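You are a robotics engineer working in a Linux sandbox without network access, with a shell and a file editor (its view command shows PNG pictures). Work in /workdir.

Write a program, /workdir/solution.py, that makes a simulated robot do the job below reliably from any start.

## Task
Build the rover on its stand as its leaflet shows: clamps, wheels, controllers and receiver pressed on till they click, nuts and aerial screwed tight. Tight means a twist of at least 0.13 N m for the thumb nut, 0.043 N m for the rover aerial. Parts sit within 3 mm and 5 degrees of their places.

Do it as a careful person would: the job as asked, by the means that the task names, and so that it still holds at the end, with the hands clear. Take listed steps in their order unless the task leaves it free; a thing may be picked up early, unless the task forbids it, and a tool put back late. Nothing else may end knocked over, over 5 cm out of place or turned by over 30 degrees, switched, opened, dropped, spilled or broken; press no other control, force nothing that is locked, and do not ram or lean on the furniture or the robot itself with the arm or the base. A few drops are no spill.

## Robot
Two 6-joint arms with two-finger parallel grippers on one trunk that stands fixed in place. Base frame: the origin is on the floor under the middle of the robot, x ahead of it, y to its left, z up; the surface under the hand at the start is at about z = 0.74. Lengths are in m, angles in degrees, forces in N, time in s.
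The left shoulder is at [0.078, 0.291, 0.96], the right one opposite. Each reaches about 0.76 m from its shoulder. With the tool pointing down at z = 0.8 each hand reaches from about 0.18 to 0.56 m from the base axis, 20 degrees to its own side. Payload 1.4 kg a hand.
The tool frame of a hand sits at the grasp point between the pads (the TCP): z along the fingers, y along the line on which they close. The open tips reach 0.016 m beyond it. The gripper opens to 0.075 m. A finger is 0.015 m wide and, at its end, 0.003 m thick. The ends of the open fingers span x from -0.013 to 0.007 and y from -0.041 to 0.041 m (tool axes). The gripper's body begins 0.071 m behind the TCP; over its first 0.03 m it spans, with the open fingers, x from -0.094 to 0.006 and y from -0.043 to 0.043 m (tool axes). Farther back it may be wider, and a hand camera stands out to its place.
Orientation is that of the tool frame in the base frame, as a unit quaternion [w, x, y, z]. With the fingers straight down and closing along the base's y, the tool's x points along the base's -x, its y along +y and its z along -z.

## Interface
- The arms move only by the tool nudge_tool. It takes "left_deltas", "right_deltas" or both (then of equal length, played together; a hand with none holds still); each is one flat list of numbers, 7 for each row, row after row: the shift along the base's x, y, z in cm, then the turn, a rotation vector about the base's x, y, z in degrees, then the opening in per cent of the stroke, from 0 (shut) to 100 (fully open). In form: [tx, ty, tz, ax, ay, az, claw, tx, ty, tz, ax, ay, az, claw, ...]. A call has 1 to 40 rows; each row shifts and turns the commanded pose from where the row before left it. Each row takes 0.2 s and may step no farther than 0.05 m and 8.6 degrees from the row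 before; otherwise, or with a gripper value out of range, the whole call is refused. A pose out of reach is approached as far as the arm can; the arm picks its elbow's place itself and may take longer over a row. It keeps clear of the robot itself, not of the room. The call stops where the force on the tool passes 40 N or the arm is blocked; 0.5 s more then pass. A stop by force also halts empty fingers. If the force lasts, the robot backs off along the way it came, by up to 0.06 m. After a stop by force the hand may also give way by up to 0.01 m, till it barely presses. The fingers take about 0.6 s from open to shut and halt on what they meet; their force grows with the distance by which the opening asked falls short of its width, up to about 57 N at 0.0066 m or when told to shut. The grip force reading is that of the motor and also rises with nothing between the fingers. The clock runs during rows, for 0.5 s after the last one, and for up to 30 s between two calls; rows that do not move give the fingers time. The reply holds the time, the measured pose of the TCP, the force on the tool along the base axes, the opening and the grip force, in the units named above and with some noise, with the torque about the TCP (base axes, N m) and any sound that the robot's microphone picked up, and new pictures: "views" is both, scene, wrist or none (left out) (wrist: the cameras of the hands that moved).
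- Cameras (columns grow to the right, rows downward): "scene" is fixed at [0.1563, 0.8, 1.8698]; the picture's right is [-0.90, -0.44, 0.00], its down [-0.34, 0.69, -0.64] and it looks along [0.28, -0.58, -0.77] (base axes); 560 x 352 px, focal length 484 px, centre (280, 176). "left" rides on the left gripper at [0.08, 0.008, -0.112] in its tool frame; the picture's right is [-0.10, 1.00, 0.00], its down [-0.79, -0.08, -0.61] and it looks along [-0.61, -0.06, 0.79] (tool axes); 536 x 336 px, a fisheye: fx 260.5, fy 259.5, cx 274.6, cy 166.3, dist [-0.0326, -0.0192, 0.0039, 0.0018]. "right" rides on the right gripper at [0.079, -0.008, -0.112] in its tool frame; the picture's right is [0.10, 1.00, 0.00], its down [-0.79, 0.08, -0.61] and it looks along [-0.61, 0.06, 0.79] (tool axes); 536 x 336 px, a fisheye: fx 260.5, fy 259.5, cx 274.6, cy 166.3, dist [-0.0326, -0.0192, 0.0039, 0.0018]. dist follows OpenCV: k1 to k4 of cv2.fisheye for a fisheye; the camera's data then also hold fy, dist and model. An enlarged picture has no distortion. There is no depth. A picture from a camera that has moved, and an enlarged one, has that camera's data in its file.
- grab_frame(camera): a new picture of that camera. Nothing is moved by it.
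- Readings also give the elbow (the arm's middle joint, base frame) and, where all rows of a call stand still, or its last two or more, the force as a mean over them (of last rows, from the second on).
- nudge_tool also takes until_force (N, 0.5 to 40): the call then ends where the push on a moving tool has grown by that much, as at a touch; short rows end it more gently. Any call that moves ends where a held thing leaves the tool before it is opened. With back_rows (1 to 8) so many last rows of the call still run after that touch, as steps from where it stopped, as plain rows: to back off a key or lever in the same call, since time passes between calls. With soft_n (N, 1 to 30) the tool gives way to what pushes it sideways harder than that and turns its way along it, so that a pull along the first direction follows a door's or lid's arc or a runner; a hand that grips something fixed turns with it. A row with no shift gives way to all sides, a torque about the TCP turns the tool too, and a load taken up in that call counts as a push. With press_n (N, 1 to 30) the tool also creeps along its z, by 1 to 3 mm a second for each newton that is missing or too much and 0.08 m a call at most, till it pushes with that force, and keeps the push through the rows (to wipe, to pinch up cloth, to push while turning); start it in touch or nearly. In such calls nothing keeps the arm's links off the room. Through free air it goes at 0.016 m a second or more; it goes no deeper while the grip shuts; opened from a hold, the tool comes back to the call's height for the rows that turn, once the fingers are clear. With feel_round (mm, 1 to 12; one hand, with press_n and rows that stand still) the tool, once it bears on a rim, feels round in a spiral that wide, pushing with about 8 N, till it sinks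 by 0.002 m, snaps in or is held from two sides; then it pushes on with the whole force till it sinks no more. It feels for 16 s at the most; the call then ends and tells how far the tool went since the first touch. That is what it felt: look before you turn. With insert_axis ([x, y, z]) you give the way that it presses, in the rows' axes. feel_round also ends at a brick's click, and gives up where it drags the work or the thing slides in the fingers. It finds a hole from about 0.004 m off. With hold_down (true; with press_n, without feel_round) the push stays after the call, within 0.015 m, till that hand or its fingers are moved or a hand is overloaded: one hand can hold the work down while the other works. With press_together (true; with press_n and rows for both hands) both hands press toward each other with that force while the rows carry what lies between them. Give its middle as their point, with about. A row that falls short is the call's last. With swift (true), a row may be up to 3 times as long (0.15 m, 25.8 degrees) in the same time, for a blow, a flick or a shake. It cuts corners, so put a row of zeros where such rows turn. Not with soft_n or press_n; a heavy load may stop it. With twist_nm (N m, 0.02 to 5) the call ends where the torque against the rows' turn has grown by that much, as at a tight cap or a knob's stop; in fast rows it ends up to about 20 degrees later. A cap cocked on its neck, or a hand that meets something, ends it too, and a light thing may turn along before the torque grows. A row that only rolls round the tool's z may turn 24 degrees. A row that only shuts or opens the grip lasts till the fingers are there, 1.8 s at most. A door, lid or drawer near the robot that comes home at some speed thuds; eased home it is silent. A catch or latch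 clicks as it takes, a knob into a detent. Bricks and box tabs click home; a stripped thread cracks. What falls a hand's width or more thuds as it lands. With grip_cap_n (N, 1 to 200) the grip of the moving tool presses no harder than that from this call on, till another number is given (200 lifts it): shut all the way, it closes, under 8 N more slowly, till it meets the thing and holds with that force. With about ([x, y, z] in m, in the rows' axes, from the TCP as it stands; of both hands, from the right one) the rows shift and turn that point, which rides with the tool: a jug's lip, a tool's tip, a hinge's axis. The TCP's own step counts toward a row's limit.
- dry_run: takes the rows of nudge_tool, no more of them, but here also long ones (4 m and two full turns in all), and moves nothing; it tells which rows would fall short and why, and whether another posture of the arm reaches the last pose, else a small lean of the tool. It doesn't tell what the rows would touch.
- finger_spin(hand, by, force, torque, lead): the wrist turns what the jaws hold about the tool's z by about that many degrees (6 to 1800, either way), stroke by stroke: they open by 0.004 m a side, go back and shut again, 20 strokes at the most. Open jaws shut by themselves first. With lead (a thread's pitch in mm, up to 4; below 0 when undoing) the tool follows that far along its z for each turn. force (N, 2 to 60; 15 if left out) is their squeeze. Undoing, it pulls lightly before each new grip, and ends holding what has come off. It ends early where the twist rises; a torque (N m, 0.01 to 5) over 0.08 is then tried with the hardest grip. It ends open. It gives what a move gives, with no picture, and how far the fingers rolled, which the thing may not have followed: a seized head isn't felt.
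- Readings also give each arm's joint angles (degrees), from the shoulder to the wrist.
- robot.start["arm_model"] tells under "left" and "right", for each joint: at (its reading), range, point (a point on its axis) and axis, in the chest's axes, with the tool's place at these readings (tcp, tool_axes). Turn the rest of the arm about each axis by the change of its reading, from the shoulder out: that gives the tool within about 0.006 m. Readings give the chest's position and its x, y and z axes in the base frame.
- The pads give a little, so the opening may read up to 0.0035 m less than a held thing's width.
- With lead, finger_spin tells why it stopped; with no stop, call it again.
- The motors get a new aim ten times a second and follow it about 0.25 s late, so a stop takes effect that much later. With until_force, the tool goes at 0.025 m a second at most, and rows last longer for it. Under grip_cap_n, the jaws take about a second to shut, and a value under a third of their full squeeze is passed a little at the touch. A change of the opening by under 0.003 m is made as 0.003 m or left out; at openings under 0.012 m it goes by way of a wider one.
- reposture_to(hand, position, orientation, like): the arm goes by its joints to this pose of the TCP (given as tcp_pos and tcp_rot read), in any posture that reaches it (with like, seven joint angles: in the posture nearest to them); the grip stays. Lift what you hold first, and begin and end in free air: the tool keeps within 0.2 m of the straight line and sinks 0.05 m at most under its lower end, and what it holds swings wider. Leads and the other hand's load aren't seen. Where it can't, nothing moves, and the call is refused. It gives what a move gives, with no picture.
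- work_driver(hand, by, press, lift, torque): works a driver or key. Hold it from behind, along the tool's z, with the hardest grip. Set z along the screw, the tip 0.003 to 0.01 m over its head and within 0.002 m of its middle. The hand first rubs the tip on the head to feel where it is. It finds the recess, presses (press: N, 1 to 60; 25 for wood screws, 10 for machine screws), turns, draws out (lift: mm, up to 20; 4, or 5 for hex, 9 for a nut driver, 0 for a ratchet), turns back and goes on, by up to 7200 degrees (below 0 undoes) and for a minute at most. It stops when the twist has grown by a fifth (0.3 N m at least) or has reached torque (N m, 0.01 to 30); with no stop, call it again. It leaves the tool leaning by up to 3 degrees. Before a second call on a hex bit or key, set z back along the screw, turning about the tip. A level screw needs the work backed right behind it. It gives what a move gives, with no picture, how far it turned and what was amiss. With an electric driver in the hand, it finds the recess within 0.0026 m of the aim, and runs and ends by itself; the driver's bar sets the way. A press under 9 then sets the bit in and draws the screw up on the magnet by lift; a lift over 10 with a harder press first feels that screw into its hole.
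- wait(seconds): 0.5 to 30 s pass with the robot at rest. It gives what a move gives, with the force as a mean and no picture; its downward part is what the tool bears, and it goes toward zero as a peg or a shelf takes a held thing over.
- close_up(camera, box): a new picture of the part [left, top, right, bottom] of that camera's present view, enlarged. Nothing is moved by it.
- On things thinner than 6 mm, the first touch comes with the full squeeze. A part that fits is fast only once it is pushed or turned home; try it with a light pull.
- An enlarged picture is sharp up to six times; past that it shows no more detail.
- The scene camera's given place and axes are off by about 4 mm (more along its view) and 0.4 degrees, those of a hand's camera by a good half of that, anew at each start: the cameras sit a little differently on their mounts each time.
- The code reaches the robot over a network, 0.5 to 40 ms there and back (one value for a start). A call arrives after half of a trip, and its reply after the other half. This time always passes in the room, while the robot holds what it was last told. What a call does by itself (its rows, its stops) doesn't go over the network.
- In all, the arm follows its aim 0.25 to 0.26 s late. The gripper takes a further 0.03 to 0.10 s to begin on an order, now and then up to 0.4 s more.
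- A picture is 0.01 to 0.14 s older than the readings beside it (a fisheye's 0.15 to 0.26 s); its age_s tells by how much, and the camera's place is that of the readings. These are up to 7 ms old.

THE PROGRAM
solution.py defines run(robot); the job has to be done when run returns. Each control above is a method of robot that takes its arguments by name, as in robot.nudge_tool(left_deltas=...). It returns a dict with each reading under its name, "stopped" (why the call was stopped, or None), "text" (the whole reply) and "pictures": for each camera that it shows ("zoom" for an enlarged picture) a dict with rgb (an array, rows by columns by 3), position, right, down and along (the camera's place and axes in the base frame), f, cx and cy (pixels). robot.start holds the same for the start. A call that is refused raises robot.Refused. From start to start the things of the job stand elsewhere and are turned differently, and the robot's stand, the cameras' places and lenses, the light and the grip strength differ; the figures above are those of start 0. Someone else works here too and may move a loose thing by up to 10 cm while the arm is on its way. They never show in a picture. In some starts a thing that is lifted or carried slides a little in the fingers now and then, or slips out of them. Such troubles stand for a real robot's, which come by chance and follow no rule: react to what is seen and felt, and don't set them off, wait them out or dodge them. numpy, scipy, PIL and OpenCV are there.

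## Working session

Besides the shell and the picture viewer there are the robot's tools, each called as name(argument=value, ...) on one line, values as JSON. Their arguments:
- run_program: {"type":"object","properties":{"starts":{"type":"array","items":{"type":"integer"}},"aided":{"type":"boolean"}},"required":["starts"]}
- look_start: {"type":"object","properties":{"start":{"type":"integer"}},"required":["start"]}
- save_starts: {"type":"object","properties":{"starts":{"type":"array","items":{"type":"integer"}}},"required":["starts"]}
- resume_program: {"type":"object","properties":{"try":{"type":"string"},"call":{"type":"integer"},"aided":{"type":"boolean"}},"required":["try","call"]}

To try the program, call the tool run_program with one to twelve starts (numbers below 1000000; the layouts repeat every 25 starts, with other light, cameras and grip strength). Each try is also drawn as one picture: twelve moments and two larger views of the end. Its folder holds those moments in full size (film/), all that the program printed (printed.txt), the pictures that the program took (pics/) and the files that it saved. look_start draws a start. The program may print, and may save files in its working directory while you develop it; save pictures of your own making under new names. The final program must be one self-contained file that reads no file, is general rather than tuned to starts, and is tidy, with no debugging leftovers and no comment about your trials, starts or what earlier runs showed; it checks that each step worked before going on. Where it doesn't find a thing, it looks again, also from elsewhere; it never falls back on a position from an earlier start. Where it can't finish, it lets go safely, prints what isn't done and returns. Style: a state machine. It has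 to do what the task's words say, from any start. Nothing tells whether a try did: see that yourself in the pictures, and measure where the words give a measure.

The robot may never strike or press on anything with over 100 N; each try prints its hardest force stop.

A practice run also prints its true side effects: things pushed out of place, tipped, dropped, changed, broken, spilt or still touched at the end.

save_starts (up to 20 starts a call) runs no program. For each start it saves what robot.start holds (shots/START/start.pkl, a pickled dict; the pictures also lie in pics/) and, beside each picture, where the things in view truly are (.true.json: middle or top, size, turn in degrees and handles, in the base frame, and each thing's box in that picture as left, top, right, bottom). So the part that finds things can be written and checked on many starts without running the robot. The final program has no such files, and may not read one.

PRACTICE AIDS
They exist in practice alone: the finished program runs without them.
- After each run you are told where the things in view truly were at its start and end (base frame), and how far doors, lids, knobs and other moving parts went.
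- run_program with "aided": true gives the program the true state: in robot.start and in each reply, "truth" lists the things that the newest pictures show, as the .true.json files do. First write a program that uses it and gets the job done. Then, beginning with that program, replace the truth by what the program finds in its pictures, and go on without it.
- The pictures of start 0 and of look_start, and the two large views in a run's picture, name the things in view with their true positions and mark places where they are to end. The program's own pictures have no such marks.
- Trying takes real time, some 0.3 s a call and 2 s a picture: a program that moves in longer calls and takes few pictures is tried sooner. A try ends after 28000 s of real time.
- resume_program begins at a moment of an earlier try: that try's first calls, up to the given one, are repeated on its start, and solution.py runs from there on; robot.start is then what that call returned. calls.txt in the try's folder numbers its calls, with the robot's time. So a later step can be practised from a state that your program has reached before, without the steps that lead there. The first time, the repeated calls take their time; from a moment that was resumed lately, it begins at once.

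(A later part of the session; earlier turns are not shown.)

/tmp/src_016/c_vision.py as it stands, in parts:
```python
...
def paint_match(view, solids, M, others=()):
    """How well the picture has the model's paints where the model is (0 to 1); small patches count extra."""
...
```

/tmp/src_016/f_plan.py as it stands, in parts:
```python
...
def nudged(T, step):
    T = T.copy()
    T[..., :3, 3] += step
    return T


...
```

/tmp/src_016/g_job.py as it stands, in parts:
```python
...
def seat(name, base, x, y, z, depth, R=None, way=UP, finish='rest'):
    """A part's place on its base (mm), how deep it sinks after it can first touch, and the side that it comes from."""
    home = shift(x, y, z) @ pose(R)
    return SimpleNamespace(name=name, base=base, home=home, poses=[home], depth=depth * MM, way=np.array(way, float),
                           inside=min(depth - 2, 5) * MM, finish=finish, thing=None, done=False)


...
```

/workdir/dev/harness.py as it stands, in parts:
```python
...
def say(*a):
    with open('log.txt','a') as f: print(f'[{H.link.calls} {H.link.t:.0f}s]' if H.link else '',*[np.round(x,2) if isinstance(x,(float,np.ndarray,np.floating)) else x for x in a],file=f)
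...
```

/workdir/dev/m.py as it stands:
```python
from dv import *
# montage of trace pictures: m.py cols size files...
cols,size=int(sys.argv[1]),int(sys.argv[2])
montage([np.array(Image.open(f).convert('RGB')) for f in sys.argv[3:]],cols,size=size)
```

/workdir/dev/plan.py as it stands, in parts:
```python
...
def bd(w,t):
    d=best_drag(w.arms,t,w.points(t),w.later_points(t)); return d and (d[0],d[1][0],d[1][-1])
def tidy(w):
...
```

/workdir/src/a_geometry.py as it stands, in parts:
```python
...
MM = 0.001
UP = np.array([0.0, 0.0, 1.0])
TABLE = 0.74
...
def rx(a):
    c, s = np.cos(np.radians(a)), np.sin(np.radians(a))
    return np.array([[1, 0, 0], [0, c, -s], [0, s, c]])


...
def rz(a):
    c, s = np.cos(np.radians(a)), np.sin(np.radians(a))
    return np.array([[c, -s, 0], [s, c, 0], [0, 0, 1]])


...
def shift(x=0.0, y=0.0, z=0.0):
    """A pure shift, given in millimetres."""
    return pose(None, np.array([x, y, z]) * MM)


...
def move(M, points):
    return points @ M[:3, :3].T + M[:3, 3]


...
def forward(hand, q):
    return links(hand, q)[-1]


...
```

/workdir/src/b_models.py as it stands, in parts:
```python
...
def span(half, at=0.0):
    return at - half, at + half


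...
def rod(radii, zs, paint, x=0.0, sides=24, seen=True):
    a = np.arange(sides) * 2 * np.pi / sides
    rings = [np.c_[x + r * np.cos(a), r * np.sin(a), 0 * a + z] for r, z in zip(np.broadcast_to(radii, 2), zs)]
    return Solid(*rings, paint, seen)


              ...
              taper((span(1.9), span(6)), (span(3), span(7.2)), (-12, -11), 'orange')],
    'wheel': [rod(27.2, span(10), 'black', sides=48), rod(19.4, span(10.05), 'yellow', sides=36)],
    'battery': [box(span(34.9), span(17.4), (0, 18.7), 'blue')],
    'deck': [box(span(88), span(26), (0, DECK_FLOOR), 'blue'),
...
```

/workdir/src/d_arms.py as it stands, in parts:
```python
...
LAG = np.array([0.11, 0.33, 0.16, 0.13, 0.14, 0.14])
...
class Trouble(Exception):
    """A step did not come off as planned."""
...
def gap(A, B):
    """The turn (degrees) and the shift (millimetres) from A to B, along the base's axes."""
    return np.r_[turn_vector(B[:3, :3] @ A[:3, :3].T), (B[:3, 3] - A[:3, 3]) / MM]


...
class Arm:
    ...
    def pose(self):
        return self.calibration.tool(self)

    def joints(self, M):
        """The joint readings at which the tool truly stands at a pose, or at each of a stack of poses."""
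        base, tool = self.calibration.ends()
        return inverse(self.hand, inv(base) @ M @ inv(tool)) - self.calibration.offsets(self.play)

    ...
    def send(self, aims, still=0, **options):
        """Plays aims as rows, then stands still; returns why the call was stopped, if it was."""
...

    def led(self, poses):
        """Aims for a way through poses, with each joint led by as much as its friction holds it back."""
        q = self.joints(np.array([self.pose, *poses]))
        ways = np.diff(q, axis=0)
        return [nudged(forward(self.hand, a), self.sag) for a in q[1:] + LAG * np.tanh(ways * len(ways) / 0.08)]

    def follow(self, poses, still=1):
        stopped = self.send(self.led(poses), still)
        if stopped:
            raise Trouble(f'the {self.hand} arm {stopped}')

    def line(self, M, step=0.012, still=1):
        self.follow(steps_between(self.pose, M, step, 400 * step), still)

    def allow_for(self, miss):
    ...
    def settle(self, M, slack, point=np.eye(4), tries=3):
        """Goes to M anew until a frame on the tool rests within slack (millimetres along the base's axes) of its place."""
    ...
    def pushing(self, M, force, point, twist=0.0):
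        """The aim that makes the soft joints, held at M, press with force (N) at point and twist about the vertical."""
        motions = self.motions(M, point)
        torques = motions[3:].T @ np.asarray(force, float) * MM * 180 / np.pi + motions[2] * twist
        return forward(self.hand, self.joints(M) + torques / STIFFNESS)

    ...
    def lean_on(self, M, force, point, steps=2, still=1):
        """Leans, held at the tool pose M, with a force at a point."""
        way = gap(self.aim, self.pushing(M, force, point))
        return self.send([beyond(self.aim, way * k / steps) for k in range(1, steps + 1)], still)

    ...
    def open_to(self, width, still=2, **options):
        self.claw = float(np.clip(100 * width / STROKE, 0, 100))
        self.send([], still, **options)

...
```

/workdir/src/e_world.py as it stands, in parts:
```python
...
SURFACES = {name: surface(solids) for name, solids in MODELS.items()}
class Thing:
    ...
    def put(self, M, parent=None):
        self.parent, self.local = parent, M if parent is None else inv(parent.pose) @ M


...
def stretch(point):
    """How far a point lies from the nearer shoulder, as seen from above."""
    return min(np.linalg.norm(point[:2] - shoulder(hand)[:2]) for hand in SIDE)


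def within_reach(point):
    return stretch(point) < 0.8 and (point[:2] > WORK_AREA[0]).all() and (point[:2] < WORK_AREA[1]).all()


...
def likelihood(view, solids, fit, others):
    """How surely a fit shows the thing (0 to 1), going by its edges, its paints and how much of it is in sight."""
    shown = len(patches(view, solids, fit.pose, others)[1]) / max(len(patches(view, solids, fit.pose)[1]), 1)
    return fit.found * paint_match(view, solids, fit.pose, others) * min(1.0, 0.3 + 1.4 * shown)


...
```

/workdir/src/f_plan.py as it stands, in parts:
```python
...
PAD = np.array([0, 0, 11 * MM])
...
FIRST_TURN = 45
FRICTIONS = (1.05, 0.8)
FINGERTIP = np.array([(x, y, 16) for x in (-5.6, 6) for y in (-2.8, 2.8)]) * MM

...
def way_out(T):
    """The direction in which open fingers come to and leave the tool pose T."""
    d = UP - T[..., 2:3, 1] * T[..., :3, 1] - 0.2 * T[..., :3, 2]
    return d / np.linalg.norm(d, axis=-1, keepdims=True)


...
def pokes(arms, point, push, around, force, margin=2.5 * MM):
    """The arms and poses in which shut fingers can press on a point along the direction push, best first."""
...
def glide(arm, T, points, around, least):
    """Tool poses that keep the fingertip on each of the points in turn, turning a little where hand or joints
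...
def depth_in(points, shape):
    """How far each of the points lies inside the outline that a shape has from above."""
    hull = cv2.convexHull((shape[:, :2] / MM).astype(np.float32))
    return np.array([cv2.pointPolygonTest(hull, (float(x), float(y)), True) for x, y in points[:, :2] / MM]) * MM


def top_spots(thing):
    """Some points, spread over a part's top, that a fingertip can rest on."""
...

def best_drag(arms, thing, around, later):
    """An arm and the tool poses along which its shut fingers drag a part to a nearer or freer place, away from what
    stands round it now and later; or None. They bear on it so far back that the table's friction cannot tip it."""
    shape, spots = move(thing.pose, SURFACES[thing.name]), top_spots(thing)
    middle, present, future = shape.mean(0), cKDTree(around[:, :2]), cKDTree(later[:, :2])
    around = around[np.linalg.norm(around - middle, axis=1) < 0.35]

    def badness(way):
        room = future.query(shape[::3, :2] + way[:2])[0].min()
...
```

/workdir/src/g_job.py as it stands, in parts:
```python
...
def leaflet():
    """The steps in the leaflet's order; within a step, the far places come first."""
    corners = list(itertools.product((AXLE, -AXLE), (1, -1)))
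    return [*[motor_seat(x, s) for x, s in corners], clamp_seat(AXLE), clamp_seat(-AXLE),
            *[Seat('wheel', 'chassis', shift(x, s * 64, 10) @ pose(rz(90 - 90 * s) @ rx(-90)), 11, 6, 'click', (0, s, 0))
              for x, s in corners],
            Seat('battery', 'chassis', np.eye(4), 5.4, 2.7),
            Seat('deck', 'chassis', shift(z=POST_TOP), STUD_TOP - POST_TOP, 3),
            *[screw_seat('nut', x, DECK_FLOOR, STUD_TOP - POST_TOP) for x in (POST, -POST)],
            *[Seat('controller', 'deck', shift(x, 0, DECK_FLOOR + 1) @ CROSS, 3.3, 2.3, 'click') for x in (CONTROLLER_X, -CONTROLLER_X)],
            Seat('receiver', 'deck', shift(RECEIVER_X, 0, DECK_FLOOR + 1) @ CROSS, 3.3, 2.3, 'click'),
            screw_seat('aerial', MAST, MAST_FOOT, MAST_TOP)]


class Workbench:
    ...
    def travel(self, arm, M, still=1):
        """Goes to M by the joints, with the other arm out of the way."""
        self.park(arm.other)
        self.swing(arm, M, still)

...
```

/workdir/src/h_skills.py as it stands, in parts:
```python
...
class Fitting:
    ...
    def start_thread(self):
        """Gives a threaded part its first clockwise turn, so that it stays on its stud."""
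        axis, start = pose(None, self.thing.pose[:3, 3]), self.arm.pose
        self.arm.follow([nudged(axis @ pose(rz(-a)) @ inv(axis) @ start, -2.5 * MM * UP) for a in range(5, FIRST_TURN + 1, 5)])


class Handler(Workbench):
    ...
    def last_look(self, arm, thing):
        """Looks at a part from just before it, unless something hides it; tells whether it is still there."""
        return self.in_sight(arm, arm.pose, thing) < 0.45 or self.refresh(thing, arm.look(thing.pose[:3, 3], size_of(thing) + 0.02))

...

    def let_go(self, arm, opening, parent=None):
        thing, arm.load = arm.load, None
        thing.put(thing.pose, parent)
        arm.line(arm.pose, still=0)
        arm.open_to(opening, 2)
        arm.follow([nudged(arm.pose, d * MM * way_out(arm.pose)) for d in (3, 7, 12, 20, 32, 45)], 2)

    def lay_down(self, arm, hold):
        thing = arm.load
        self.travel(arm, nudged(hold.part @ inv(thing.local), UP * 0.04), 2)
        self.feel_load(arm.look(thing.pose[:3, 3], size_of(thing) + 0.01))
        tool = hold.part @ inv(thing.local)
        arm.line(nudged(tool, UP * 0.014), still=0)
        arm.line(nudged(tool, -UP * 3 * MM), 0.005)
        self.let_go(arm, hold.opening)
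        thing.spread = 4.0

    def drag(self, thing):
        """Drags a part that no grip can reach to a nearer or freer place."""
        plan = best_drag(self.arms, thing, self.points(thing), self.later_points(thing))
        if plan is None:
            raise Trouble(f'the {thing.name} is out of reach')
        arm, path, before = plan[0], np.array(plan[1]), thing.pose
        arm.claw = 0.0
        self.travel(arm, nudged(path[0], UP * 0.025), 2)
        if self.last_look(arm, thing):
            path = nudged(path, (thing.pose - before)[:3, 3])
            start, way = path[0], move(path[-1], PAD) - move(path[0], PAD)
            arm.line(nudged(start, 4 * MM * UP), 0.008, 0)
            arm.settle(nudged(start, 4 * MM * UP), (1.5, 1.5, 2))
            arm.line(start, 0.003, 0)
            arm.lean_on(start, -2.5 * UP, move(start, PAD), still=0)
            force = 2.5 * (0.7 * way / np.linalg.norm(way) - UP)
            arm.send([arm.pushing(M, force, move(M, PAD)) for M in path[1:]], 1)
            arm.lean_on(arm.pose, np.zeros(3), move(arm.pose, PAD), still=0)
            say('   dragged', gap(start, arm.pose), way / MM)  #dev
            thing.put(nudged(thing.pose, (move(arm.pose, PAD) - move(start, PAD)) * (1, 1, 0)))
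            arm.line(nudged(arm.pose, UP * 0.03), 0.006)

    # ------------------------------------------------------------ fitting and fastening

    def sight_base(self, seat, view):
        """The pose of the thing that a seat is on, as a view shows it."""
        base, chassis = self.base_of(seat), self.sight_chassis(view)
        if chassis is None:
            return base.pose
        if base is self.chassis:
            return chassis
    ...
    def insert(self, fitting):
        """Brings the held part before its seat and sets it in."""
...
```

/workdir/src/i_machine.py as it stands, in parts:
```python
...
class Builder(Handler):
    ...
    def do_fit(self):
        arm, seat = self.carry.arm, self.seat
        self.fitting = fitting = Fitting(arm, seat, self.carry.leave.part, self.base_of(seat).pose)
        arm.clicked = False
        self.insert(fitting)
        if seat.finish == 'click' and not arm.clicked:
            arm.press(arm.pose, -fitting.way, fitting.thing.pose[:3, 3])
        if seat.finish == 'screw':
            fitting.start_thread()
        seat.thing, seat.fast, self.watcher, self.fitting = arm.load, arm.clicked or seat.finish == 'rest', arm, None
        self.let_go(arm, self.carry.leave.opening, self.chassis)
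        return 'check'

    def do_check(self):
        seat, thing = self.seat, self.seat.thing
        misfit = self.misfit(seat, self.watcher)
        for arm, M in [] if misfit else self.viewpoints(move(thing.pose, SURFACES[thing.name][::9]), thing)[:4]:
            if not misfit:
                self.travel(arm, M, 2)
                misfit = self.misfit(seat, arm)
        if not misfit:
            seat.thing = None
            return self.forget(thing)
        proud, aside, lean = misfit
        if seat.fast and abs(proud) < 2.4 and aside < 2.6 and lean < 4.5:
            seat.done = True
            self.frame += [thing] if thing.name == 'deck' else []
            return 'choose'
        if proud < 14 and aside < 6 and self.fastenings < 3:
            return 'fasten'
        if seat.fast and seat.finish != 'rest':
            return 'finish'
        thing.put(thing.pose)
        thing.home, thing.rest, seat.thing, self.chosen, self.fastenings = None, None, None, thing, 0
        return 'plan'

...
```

```bash
cd /workdir/runs; grep -n -B7 -A8 "left the tool" 019_start3/log.txt | grep -v "stops so" | cut -c1-170 | head -40; grep -h "TROUBLE\|stopped" 019_*/log.txt | cut -c1-150; grep -A14 "STATE drag" 019_start8/log.txt | grep -v "see " | cut -c1-140 | head -30
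```

```text
67-[66 138s]   see controller found 0.78 sure 0.67 surprise 1.4 moved [ 0.01 -0.03  5.29 -0.87  2.7   0.34]
68-[66 138s]   see motor found 0.76 sure 0.69 surprise 0.5 moved [-0.08 -0.13 -0.2   0.45 -0.35 -0.28]
69-[66 138s] STATE plan 0 motor
70-[66 138s]    ROUTE left 5.0  0.65 [525.64 210.56 749.62]
71-[66 138s] STATE take 0 motor
72-[69 143s]   see motor found 0.89 sure 0.83 surprise 0.5 moved [ 0.21 -0.05  0.01 -0.58  0.79 -0.23]
73-[72 147s]    grip 3.6 for 5.0 [ 0.03  0.15 -0.1  -0.29 -0.55  0.1 ]
74:[74 150s]    ! nudge_tool stopped: stopped in row 5 (left hand): the held thing left the tool; the commanded pose is now the measured one
75:[74 150s] TROUBLE the left arm stopped in row 5 (left hand): the held thing left the tool; the commanded pose is now the measured one
76-[74 150s] STATE recover 0 motor
77-[77 154s] STATE search 0 motor
78-[79 158s]   see round found 0.0 sure 0.0 surprise 0.0 moved [0. 0. 0. 0. 0. 0.]
79-[79 158s]    found motor [519.82 227.03 750.11] 0.8
80-[79 158s] STATE plan 0 motor
81-[79 158s]    ROUTE left 5.0  0.39 [519.82 227.03 750.11]
82-[79 158s] STATE inspect 0 motor
83-[81 164s]   see controller found 0.0 sure 0.0 surprise 0.0 moved [  0.25   0.66  -6.33 -18.83   1.58  -3.18]
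[74 150s]    ! nudge_tool stopped: stopped in row 5 (left hand): the held thing left the tool; the commanded pose is now the measured one
[74 150s] TROUBLE the left arm stopped in row 5 (left hand): the held thing left the tool; the commanded pose is now the measured one
[319 480s]    ! nudge_tool stopped: stopped in row 3 (right hand): the arm was blocked (hand on something outside); the commanded pose is now the meas
[49 102s] STATE drag None None
[55 123s] STATE plan None None
[55 123s] STATE tidy None None
[55 123s] STATE drag None None
[57 135s] STATE search None None
[60 147s]    found controller [ 742.82 -139.05  739.97] 0.5
[60 147s] STATE plan None None
[60 147s] STATE tidy None None
[60 147s] STATE drag None None
[63 159s] STATE plan None None
[63 159s] STATE tidy None None
[63 159s] STATE drag None None
[71 171s]    dragged [ -0.81   8.45  -5.22  -7.23 -61.48 -14.39] [  0.35 -59.13   0.07]
[72 173s] STATE search None None
[74 176s]    found controller [ 743.29 -136.81  739.8 ] 0.55
[74 176s] STATE plan None None
[74 176s] STATE tidy None None
[74 176s] STATE drag None None
[76 180s] STATE plan None None
[76 180s] STATE tidy None None
[76 180s] STATE drag None None
[83 193s]    dragged [ -0.15   9.61  -0.13 -43.78 -77.36   0.92] [-44.46 -76.74   0.1 ]
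[84 194s] STATE search None None
[86 197s]    found controller [ 692.2  -205.99  739.84] 0.67
[86 197s] STATE plan None None
[86 197s] STATE tidy None None
[86 197s] STATE drag None None
[88 200s] STATE plan None None
[88 200s] STATE tidy None None
[88 200s] STATE drag None None
```

```bash
cd /workdir/runs; awk '/STATE tidy/{f=1} /STATE choose/{f=0} f' 019_start9/log.txt | grep -v "see " | cut -c1-140 | head -60; grep -c "" 019_start6/log.txt; grep "STATE\|ROUTE\|MISFIT\|found [a-z]" 019_start6/log.txt | awk '/STATE tidy/{f=1} /plan 6/{f=0} f' | cut -c1-110 | head -60
```

```text
[51 100s] STATE tidy None None
[51 100s] STATE drag None None
[54 111s] STATE plan None None
[54 111s] STATE tidy None None
[54 111s] STATE drag None None
[61 126s]    dragged [   3.9     8.38   -1.64 -126.79    6.65  -14.32] [-118.88    1.54    0.24]
[62 128s] STATE search None None
[114 214s] STATE plan None None
[114 214s] STATE tidy None None
[114 214s] STATE drag None None
[123 231s]    dragged [ -0.16   2.86   2.05 -86.79  81.63   0.69] [-86.55  82.78   0.21]
[124 233s] STATE search None None
[127 243s]    found battery [669.08  37.9  739.88] 0.81
[177 326s] STATE plan None None
[177 326s] STATE tidy None None
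318
[53 103s] STATE tidy None None
[53 103s] STATE drag None None
[55 108s] STATE plan None None
[55 108s] STATE tidy None None
[55 108s] STATE drag None None
[63 123s] STATE search None None
[65 125s]    found clamp [ 654.54 -260.11  747.7 ] 0.83
[65 125s] STATE plan None None
[65 125s] STATE tidy None None
[65 125s] STATE drag None None
[67 128s] STATE plan None None
[67 128s] STATE tidy None None
[67 128s] STATE drag None None
[75 141s] STATE search None None
[77 143s]    found clamp [ 639.68 -284.14  747.46] 0.86
[77 143s] STATE plan None None
[77 143s] STATE tidy None None
[77 143s] STATE choose None None
[77 143s] STATE plan 0 motor
[77 143s]    ROUTE right 5.0  0.58 [ 465.34 -287.83  749.87]
[77 143s] STATE inspect 0 motor
[79 150s] STATE plan 0 motor
[79 150s]    ROUTE right 5.0  0.63 [ 463.81 -289.97  749.83]
[79 150s] STATE take 0 motor
[87 161s] STATE fit 0 motor
[104 186s] STATE check 0 motor
[105 186s]    MISFIT motor [-0.2  -1.08  0.71] 1.84
[105 186s] STATE choose 0 motor
[105 186s] STATE plan 1 motor
[105 186s]    ROUTE right 5.0  0.13 [344.04 -95.42 749.87]
[105 186s] STATE inspect 1 motor
[107 190s] STATE plan 1 motor
[107 190s]    ROUTE right 5.0  0.64 [341.99 -96.79 749.08]
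[107 190s] STATE take 1 motor
[116 200s] STATE fit 1 motor
[160 248s] STATE check 1 motor
[161 248s]    MISFIT motor [0.26 0.55 0.53] 0.18
[161 248s] STATE choose 1 motor
[161 248s] STATE plan 4 clamp
[161 248s]    ROUTE right 8.4 staged 0.97 [574.49 -56.67 747.82]
[161 248s] STATE inspect 4 clamp
[163 256s] STATE plan 4 clamp
[163 256s]    ROUTE right 8.4 staged 1.15 [573.27 -58.3  748.56]
[163 256s] STATE take 4 clamp
[172 269s] STATE stage 4 clamp
[179 279s] STATE plan 4 clamp
[179 279s]    ROUTE left 8.4  1.1 [439.38  15.76 747.54]
[179 279s] STATE inspect 4 clamp
[182 292s] STATE plan 4 clamp
[182 292s]    ROUTE left 8.4  1.36 [434.26  24.69 747.2 ]
[182 292s] STATE take 4 clamp
[190 305s] STATE fit 4 clamp
[267 385s] STATE check 4 clamp
[268 385s]    MISFIT clamp [2.47 2.24 0.38] 10.41
[268 385s] STATE fasten 4 clamp
[282 411s] STATE check 4 clamp
[283 411s]    MISFIT clamp [ 1.1  -0.2  -0.69] 2.74
[283 411s] STATE choose 4 clamp
```

```bash
cd /workdir/runs; ls 019_start9/tr | grep jpg | awk -F_ '$1>="0052" && $1<"0070"' | tr '\n' ' '; ls 019_start8/tr | grep jpg | awk -F_ '$1>="0050" && $1<"0090"' | grep "contr\|round"| tr '\n' ' '; grep "see controller" 019_start8/log.txt | head -12 | cut -c1-130;  grep "see controller" 019_start9/log.txt | head -5 | cut -c1-130
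```

```text
0054_battery.jpg 0054_controller.jpg 0056_controller.jpg 0064_round.jpg 0052_controller.jpg 0055_controller.jpg 0057_controller.jpg 0060_round.jpg 0063_controller.jpg 0065_controller.jpg 0074_round.jpg 0076_controller.jpg 0078_controller.jpg 0086_round.jpg 0088_controller.jpg [52 113s]   see controller found 0.0 sure 0.0 surprise 0.0 moved [0. 0. 0. 0. 0. 0.]
[55 123s]   see controller found 0.81 sure 0.66 surprise 0.4 moved [-0.13 -0.09  0.85  2.05 -0.72  0.22]
[57 135s]   see controller found 0.07 sure 0.0 surprise 0.4 moved [-0.01 -0.02  0.01 -0.91  0.62 -0.28]
[63 159s]   see controller found 0.7 sure 0.62 surprise 0.4 moved [ 0.09 -0.07 -1.29 -2.42  2.85 -0.09]
[65 164s]   see controller found 0.78 sure 0.74 surprise 4.2 moved [ 0.01 -0.11 -0.08  1.3  -1.52  1.57]
[76 180s]   see controller found 0.72 sure 0.66 surprise 0.3 moved [ 0.16 -0.04 -0.33 -2.19 -0.49  0.23]
[78 184s]   see controller found 0.74 sure 0.71 surprise 6.1 moved [ 0.06 -0.08 -0.12  1.75  0.8   2.02]
[88 200s]   see controller found 0.65 sure 0.62 surprise 0.3 moved [-0.08 -0.13 -0.99 -0.17  0.19  0.2 ]
[90 204s]   see controller found 0.81 sure 0.75 surprise 1.9 moved [-0.33 -0.19 -0.15 -0.08 -0.02  0.78]
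[126 258s]   see controller found 0.82 sure 0.42 surprise 1.0 moved [ 0.11 -0.22  2.75 -0.98  0.75  0.47]
[129 261s]   see controller found 0.92 sure 0.36 surprise 1.3 moved [ 0.11 -0.01 -0.53  0.18  0.23  0.84]
[133 268s]   see controller found 0.75 sure 0.46 surprise 2.9 moved [ 0.01 -0.08  8.18  0.15  2.58 -0.12]
[54 111s]   see controller found 0.65 sure 0.61 surprise 2.7 moved [ 0.09 -0.23 -3.31  2.97  0.14  1.24]
[56 117s]   see controller found 0.92 sure 0.82 surprise 2.4 moved [ 0.19 -0.28  0.28 -1.91 -0.53  0.77]
[201 365s]   see controller found 0.77 sure 0.67 surprise 0.4 moved [ 0.02 -0.15  1.67 -0.01 -0.19 -0.17]
```

```bash
cd /workdir/runs; python /workdir/dev/m.py 4 480 019_start9/tr/0056_controller.jpg 019_start9/tr/0064_round.jpg 019_start9/tr/0125_round.jpg 019_start8/tr/0055_controller.jpg 019_start8/tr/0057_controller.jpg 019_start8/tr/0065_controller.jpg 019_start8/tr/0074_round.jpg 019_start8/tr/0078_controller.jpg 2>&1 || ls 019_start9/tr | grep round.jpg | head -30
```

```text
Traceback (most recent call last):
  File "/workdir/dev/m.py", line 4, in <module>
    montage([np.array(Image.open(f).convert('RGB')) for f in sys.argv[3:]],cols,size=size)
                      ~~~~~~~~~~^^^
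FileNotFoundError: [Errno 2] No such file or directory: '019_start9/tr/0125_round.jpg'
0064_round.jpg
0077_round.jpg
0079_round.jpg
0081_round.jpg
0083_round.jpg
0085_round.jpg
0087_round.jpg
0089_round.jpg
0091_round.jpg
0093_round.jpg
0096_round.jpg
0099_round.jpg
0101_round.jpg
0104_round.jpg
0106_round.jpg
0108_round.jpg
0110_round.jpg
0112_round.jpg
0114_round.jpg
0127_round.jpg
0140_round.jpg
0142_round.jpg
0144_round.jpg
0146_round.jpg
0148_round.jpg
0150_round.jpg
0152_round.jpg
0154_round.jpg
0156_round.jpg
0159_round.jpg
```

```bash
cd /workdir/runs; python /workdir/dev/m.py 4 480 019_start9/tr/0056_controller.jpg 019_start9/tr/0064_round.jpg 019_start9/tr/0201_controller.jpg 019_start8/tr/0055_controller.jpg 019_start8/tr/0057_controller.jpg 019_start8/tr/0065_controller.jpg 019_start8/tr/0074_round.jpg 019_start8/tr/0078_controller.jpg
```

```text
(no output)
```

View /tmp/a.png

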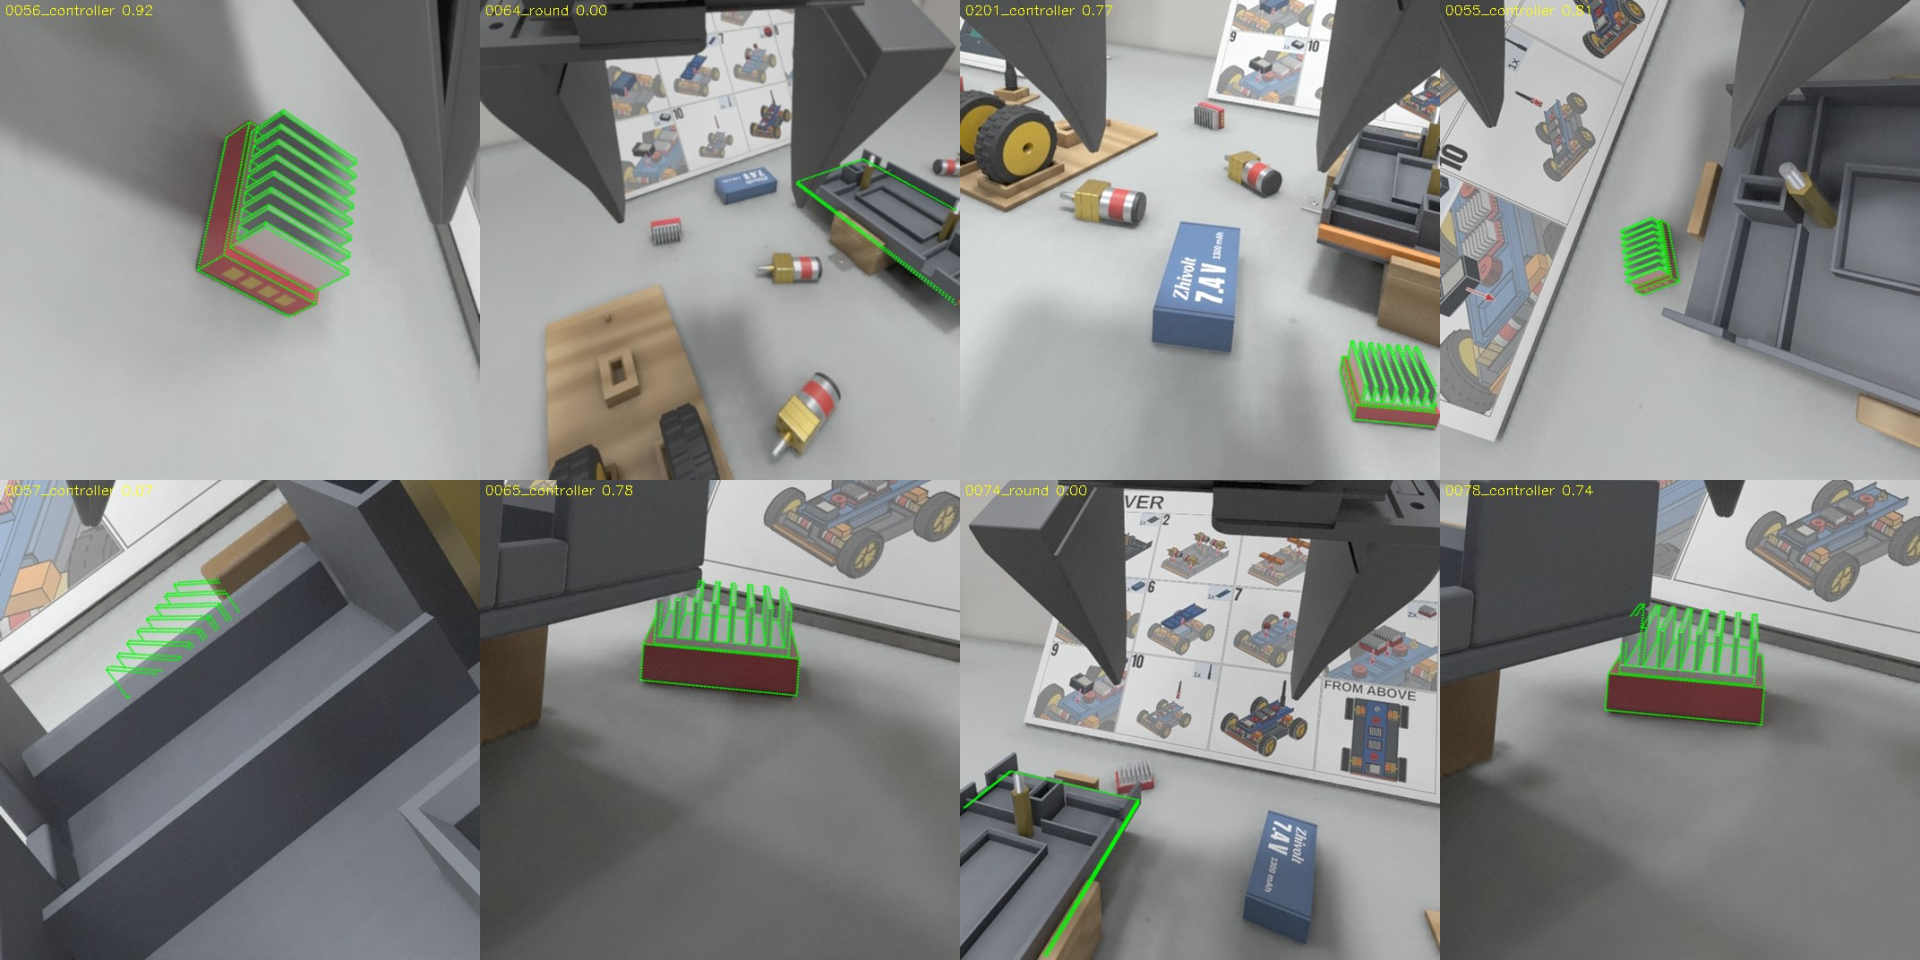

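```bash
cd /workdir; cat > /tmp/ed.py <<'EOF'
def edit(p,*pairs):
    p='/workdir/src/'+p; s=open(p).read()
    for a,b in pairs:
        if isinstance(a,tuple):
            i=s.index(a[0]); j=s.index(a[1],i) if a[1] else len(s); s=s[:i]+b+s[j:]
        else:
            assert s.count(a)==1,(s.count(a),a); s=s.replace(a,b)
    open(p,'w').write(s)
EOF
cp /tmp/ed.py dev/ed.py; python - <<'EOF'
import sys; sys.path.insert(0,'/workdir/dev')
from ed import edit
edit('b_models.py',("""    'wheel': [rod(27.2, span(10), 'black', sides=48), rod(19.4, span(10.05), 'yellow', sides=36)],
""","""    'wheel': [rod(27.5, span(7.9), 'black', sides=48), rod(18.9, span(10.05), 'yellow', sides=36),
              *[rod((27, 25.1), (s * 7.9, s * 10), 'black', sides=48) for s in (-1, 1)]],
"""))
edit('g_job.py',("shift(x, s * 64, 10) @ pose(rz(90 - 90 * s) @ rx(-90)), 11, 6,","shift(x, s * 63, 10) @ pose(rz(90 - 90 * s) @ rx(-90)), 12, 5.5,"))
edit('e_world.py',("    return fit.found * paint_match(view, solids, fit.pose, others) * min(1.0, 0.3 + 1.4 * shown)",
"""    paint = max(paint_match(view, solids, fit.pose, others), 0.6 * fit.found ** 2)
    return fit.found * paint * min(1.0, 0.3 + 1.4 * shown)"""))
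edit('d_arms.py',
(("    def led(self, poses):","    def line(self"),'''    def led(self, poses):
        """Aims for a way through poses, with each joint led by as much as its friction holds it back."""
        q = self.joints(np.array([self.pose, *poses]))
        ways = np.diff(q, axis=0)
        return [nudged(forward(self.hand, a), self.sag) for a in q[1:] + LAG * np.tanh(ways * len(ways) / 0.08)]

    def follow(self, poses, still=1):
        stopped = self.send(self.led(poses), still)
        if stopped and 'left the tool' in stopped and not self.load:
            stopped = self.send(self.led(poses[np.argmin([np.abs(gap(self.pose, M)).sum() for M in poses]):]), still)
        if stopped:
            raise Trouble(f'the {self.hand} arm {stopped}')

'''))
edit('f_plan.py',(("def best_drag(",None),'''def drag_spots(thing, tops, angle):
    """Where a fingertip can move a part toward a heading, each with a cost and the force to bear down with: behind the
    part and below its top, or else on its top, so far back that the table's friction cannot tip it."""
    shape, ahead = move(thing.pose, SURFACES[thing.name]), rz(angle)[:, 0]
    line = shape.mean(0) - np.arange(0, 0.11, MM)[:, None] * ahead
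    behind = line[np.argmax(depth_in(line, shape) < -7 * MM)]
    away = np.linalg.norm((shape - behind)[:, :2], axis=1)
    top = shape[away < away.min() + 6 * MM, 2].max()
    found = [(cost, (*behind[:2], max(top - depth * MM, TABLE + 4 * MM)), 0.0) for depth, cost in ((9, 0), (5, 0.4))]
    firm = depth_in(tops + (tops[:, 2:] - TABLE) * ahead, shape[shape[:, 2] < TABLE + 0.008])
    return found + [(4 - 0.3 * min(firm[k] / MM, 9), tuple(tops[k]), 2.5) for k in np.argsort(-firm)[:6] if firm[k] > -3 * MM]


def best_drag(arms, thing, around, later):
    """An arm, the tool poses along which its shut fingers drag a part to a nearer or freer place, away from what
    stands round it now and later, and the force to bear down with; or None."""
    shape, tops = move(thing.pose, SURFACES[thing.name]), top_spots(thing)
    middle, present, future = shape.mean(0), cKDTree(around[:, :2]), cKDTree(later[:, :2])
    around = around[np.linalg.norm(around - middle, axis=1) < 0.35]
    least, options = min(present.query(shape[::3, :2])[0].min() - 0.5 * MM, 5 * MM), []

    def badness(way):
        room = future.query(shape[::3, :2] + way[:2])[0].min()
        return 30 * max(stretch(middle + way) - 0.58, 0) - 30 * min(room, 0.035) + 2 * np.linalg.norm(way)

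    @functools.cache
    def starts(spot, tight):
        found = itertools.islice(pokes(arms, np.array(spot), -UP, around, 2, (-8 if tight else 2.5) * MM), 5)
        return [(arm, glide(arm, T, np.array([spot] * 6), around, -np.inf)[-1]) for arm, T in found]

    for angle in range(0, 360, 15):
        spots = drag_spots(thing, tops, angle)
        for way in np.outer((0.03, 0.06, 0.09, 0.12), rz(angle)[:, 0]):
            free = all(present.query(shape[::3, :2] + k * way[:2])[0].min() > least for k in np.linspace(0.1, 1, 10))
            if free and within_reach(middle + 1.2 * way) and badness(way) < badness(0 * way) + 0.3:
                options += [(badness(way) + cost + 2 * tight, way, spot, force, tight)
                            for cost, spot, force in spots for tight in (False, True)]
    for _, way, spot, force, tight in sorted(options, key=lambda option: option[0]):
        for arm, T in starts(spot, tight):
            path = glide(arm, T, np.linspace(spot, spot + way, int(np.linalg.norm(way) / 0.006) + 1), around, -2.5 if tight else 1.5)
            if path:
                return arm, np.array(path), force
    return None
'''),("FRICTIONS = (1.05, 0.8)\n",""))
edit('h_skills.py',(("    def let_go(","    def lay_down"),'''    def let_go(self, arm, opening, parent=None):
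        thing, arm.load, start = arm.load, None, arm.pose
        thing.put(thing.pose, parent)
        arm.line(start, still=0)
        arm.open_to(opening, 2)
        arm.follow([nudged(start, d * MM * way_out(start)) for d in (3, 7, 12, 20, 32, 45)], 2)

'''),
(("        arm, path, before = plan[0]","    # ------------------------------------------------------------ fitting and fastening"),
'''        (arm, path, force), before = plan, thing.pose
        arm.claw = 0.0
        self.travel(arm, nudged(path[0], UP * 0.028), 2)
        if self.last_look(arm, thing):
            path = nudged(path, (thing.pose - before)[:3, 3])
            start, way = path[0], move(path[-1], PAD) - move(path[0], PAD)
            above = nudged(start, UP * (4 if force else 11) * MM)
            arm.line(above, 0.008, 0)
            arm.settle(above, (1.5, 1.5, 2))
            arm.line(start, 0.003, 0)
            if force:
                arm.lean_on(start, -force * UP, move(start, PAD), still=0)
                arm.send([arm.pushing(M, force * (0.7 * way / np.linalg.norm(way) - UP), move(M, PAD)) for M in path[1:]], 1)
            else:
                arm.follow(path[1:])
            say('   dragged', force, gap(path[-1], arm.pose), way / MM)  #dev
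            thing.put(nudged(thing.pose, (move(arm.pose, PAD) - move(start, PAD)) * (1, 1, 0)))
            arm.lean_on(arm.pose, np.zeros(3), move(arm.pose, PAD), still=0)
            arm.line(nudged(arm.pose, UP * 0.03 - 0.005 * way / np.linalg.norm(way)), 0.006)

'''))
edit('i_machine.py',("""        if seat.finish == 'screw':
            fitting.start_thread()
""","""        if seat.finish == 'screw':
            fitting.start_thread()
        if seat.name == 'wheel':
            arm.sag = arm.sag * (1, 0, 1) - MM * fitting.way
"""),
("        if seat.fast and abs(proud) < 2.4 and aside < 2.6 and lean < 4.5:",
"""        slack = 1 if seat.finish == 'rest' else 1.8
        if seat.fast and abs(proud) < 2.4 * slack and aside < 2.6 * slack and lean < 4.5 * slack:"""))
edit('../dev/plan.py',("return d and (d[0],d[1][0],d[1][-1])","print('   force',d and d[2]); return d and (d[0],d[1][0],d[1][-1])"))
EOF
export OMP_NUM_THREADS=1; time UPTO=0 python dev/plan.py 8 2 9 10
```

```text
start 8 [ 599.51 -111.41]
   force 2.5
 TIDY controller [734. -86.] 34.1s r lean 52 az  27 lean 49 az  11 [ 14. -55.]
   force 2.5
 TIDY controller [ 749. -141.] 12.8s r lean 55 az  30 lean 55 az  32 [-7. 28.]
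   force 0.0
 TIDY controller [ 741. -112.] 26.6s r lean 54 az  31 lean 56 az  34 [ 0. 29.]
   force 2.5
 TIDY controller [741. -84.] 27.0s r lean 49 az  17 lean 48 az  11 [  7. -28.]
tidy done 0.8s
start 2 [589.63 -81.44]
   force 0.0
 TIDY deck [ 727. -531.] 1.8s r lean 60 az -30 lean 60 az -30 [-120.    0.]
tidy done 0.8s
start 9 [ 600.52 -127.57]
   force 0.0
 TIDY controller [735.  71.] 1.1s l lean 60 az -15 lean 43 az -17 [-115.    2.]
   force 0.0
 TIDY battery [743. -40.] 4.5s l lean 55 az -15 lean 60 az -13 [  6. -31.]
   force 2.5
 TIDY battery [749. -71.] 18.1s r lean 55 az  16 lean 49 az  24 [-24.  14.]
   force 0.0
 TIDY battery [725. -57.] 5.6s l lean 60 az -45 lean 61 az -44 [  7. -29.]
   force 2.5
 TIDY battery [732. -86.] 43.6s r lean 54 az  30 lean 44 az   3 [  -0. -114.]
tidy done 0.5s
start 10 [561.   -65.88]
   force 0.0
 TIDY battery [773. 201.] 1.4s l lean 65 az -30 lean 56 az -30 [-86.  80.]
tidy done 0.7s
real	3m0.133s
user	2m59.786s
sys	0m0.216s
```

```bash
cd /workdir; ls; wc -l src/*.py; cat solution.py
```

```text
dev
pics
runs
shots
solution.py
src
start0
   166 src/a_geometry.py
   127 src/b_models.py
   266 src/c_vision.py
   243 src/d_arms.py
   174 src/e_world.py
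   307 src/f_plan.py
   296 src/g_job.py
   370 src/h_skills.py
   204 src/i_machine.py
  2153 total
import sys; sys.path.insert(0,'/workdir/dev')
from harness import *
from i_machine import *
ONLY={3:[0,1,4,6,7],5:[2,3,5,8,9],4:[11,16,17],2:[11,17,16],8:[11,14,15],9:[10,11,16],6:[0,1,4,6,7]}
def run(robot):
    choose=Builder.do_choose
    def do_choose(self):
        for i,s in enumerate(self.seats): s.done|=i not in ONLY[start_no()]
        return choose(self)
    Builder.do_choose=do_choose
    job=begin(robot,Builder)
    job.run()
```

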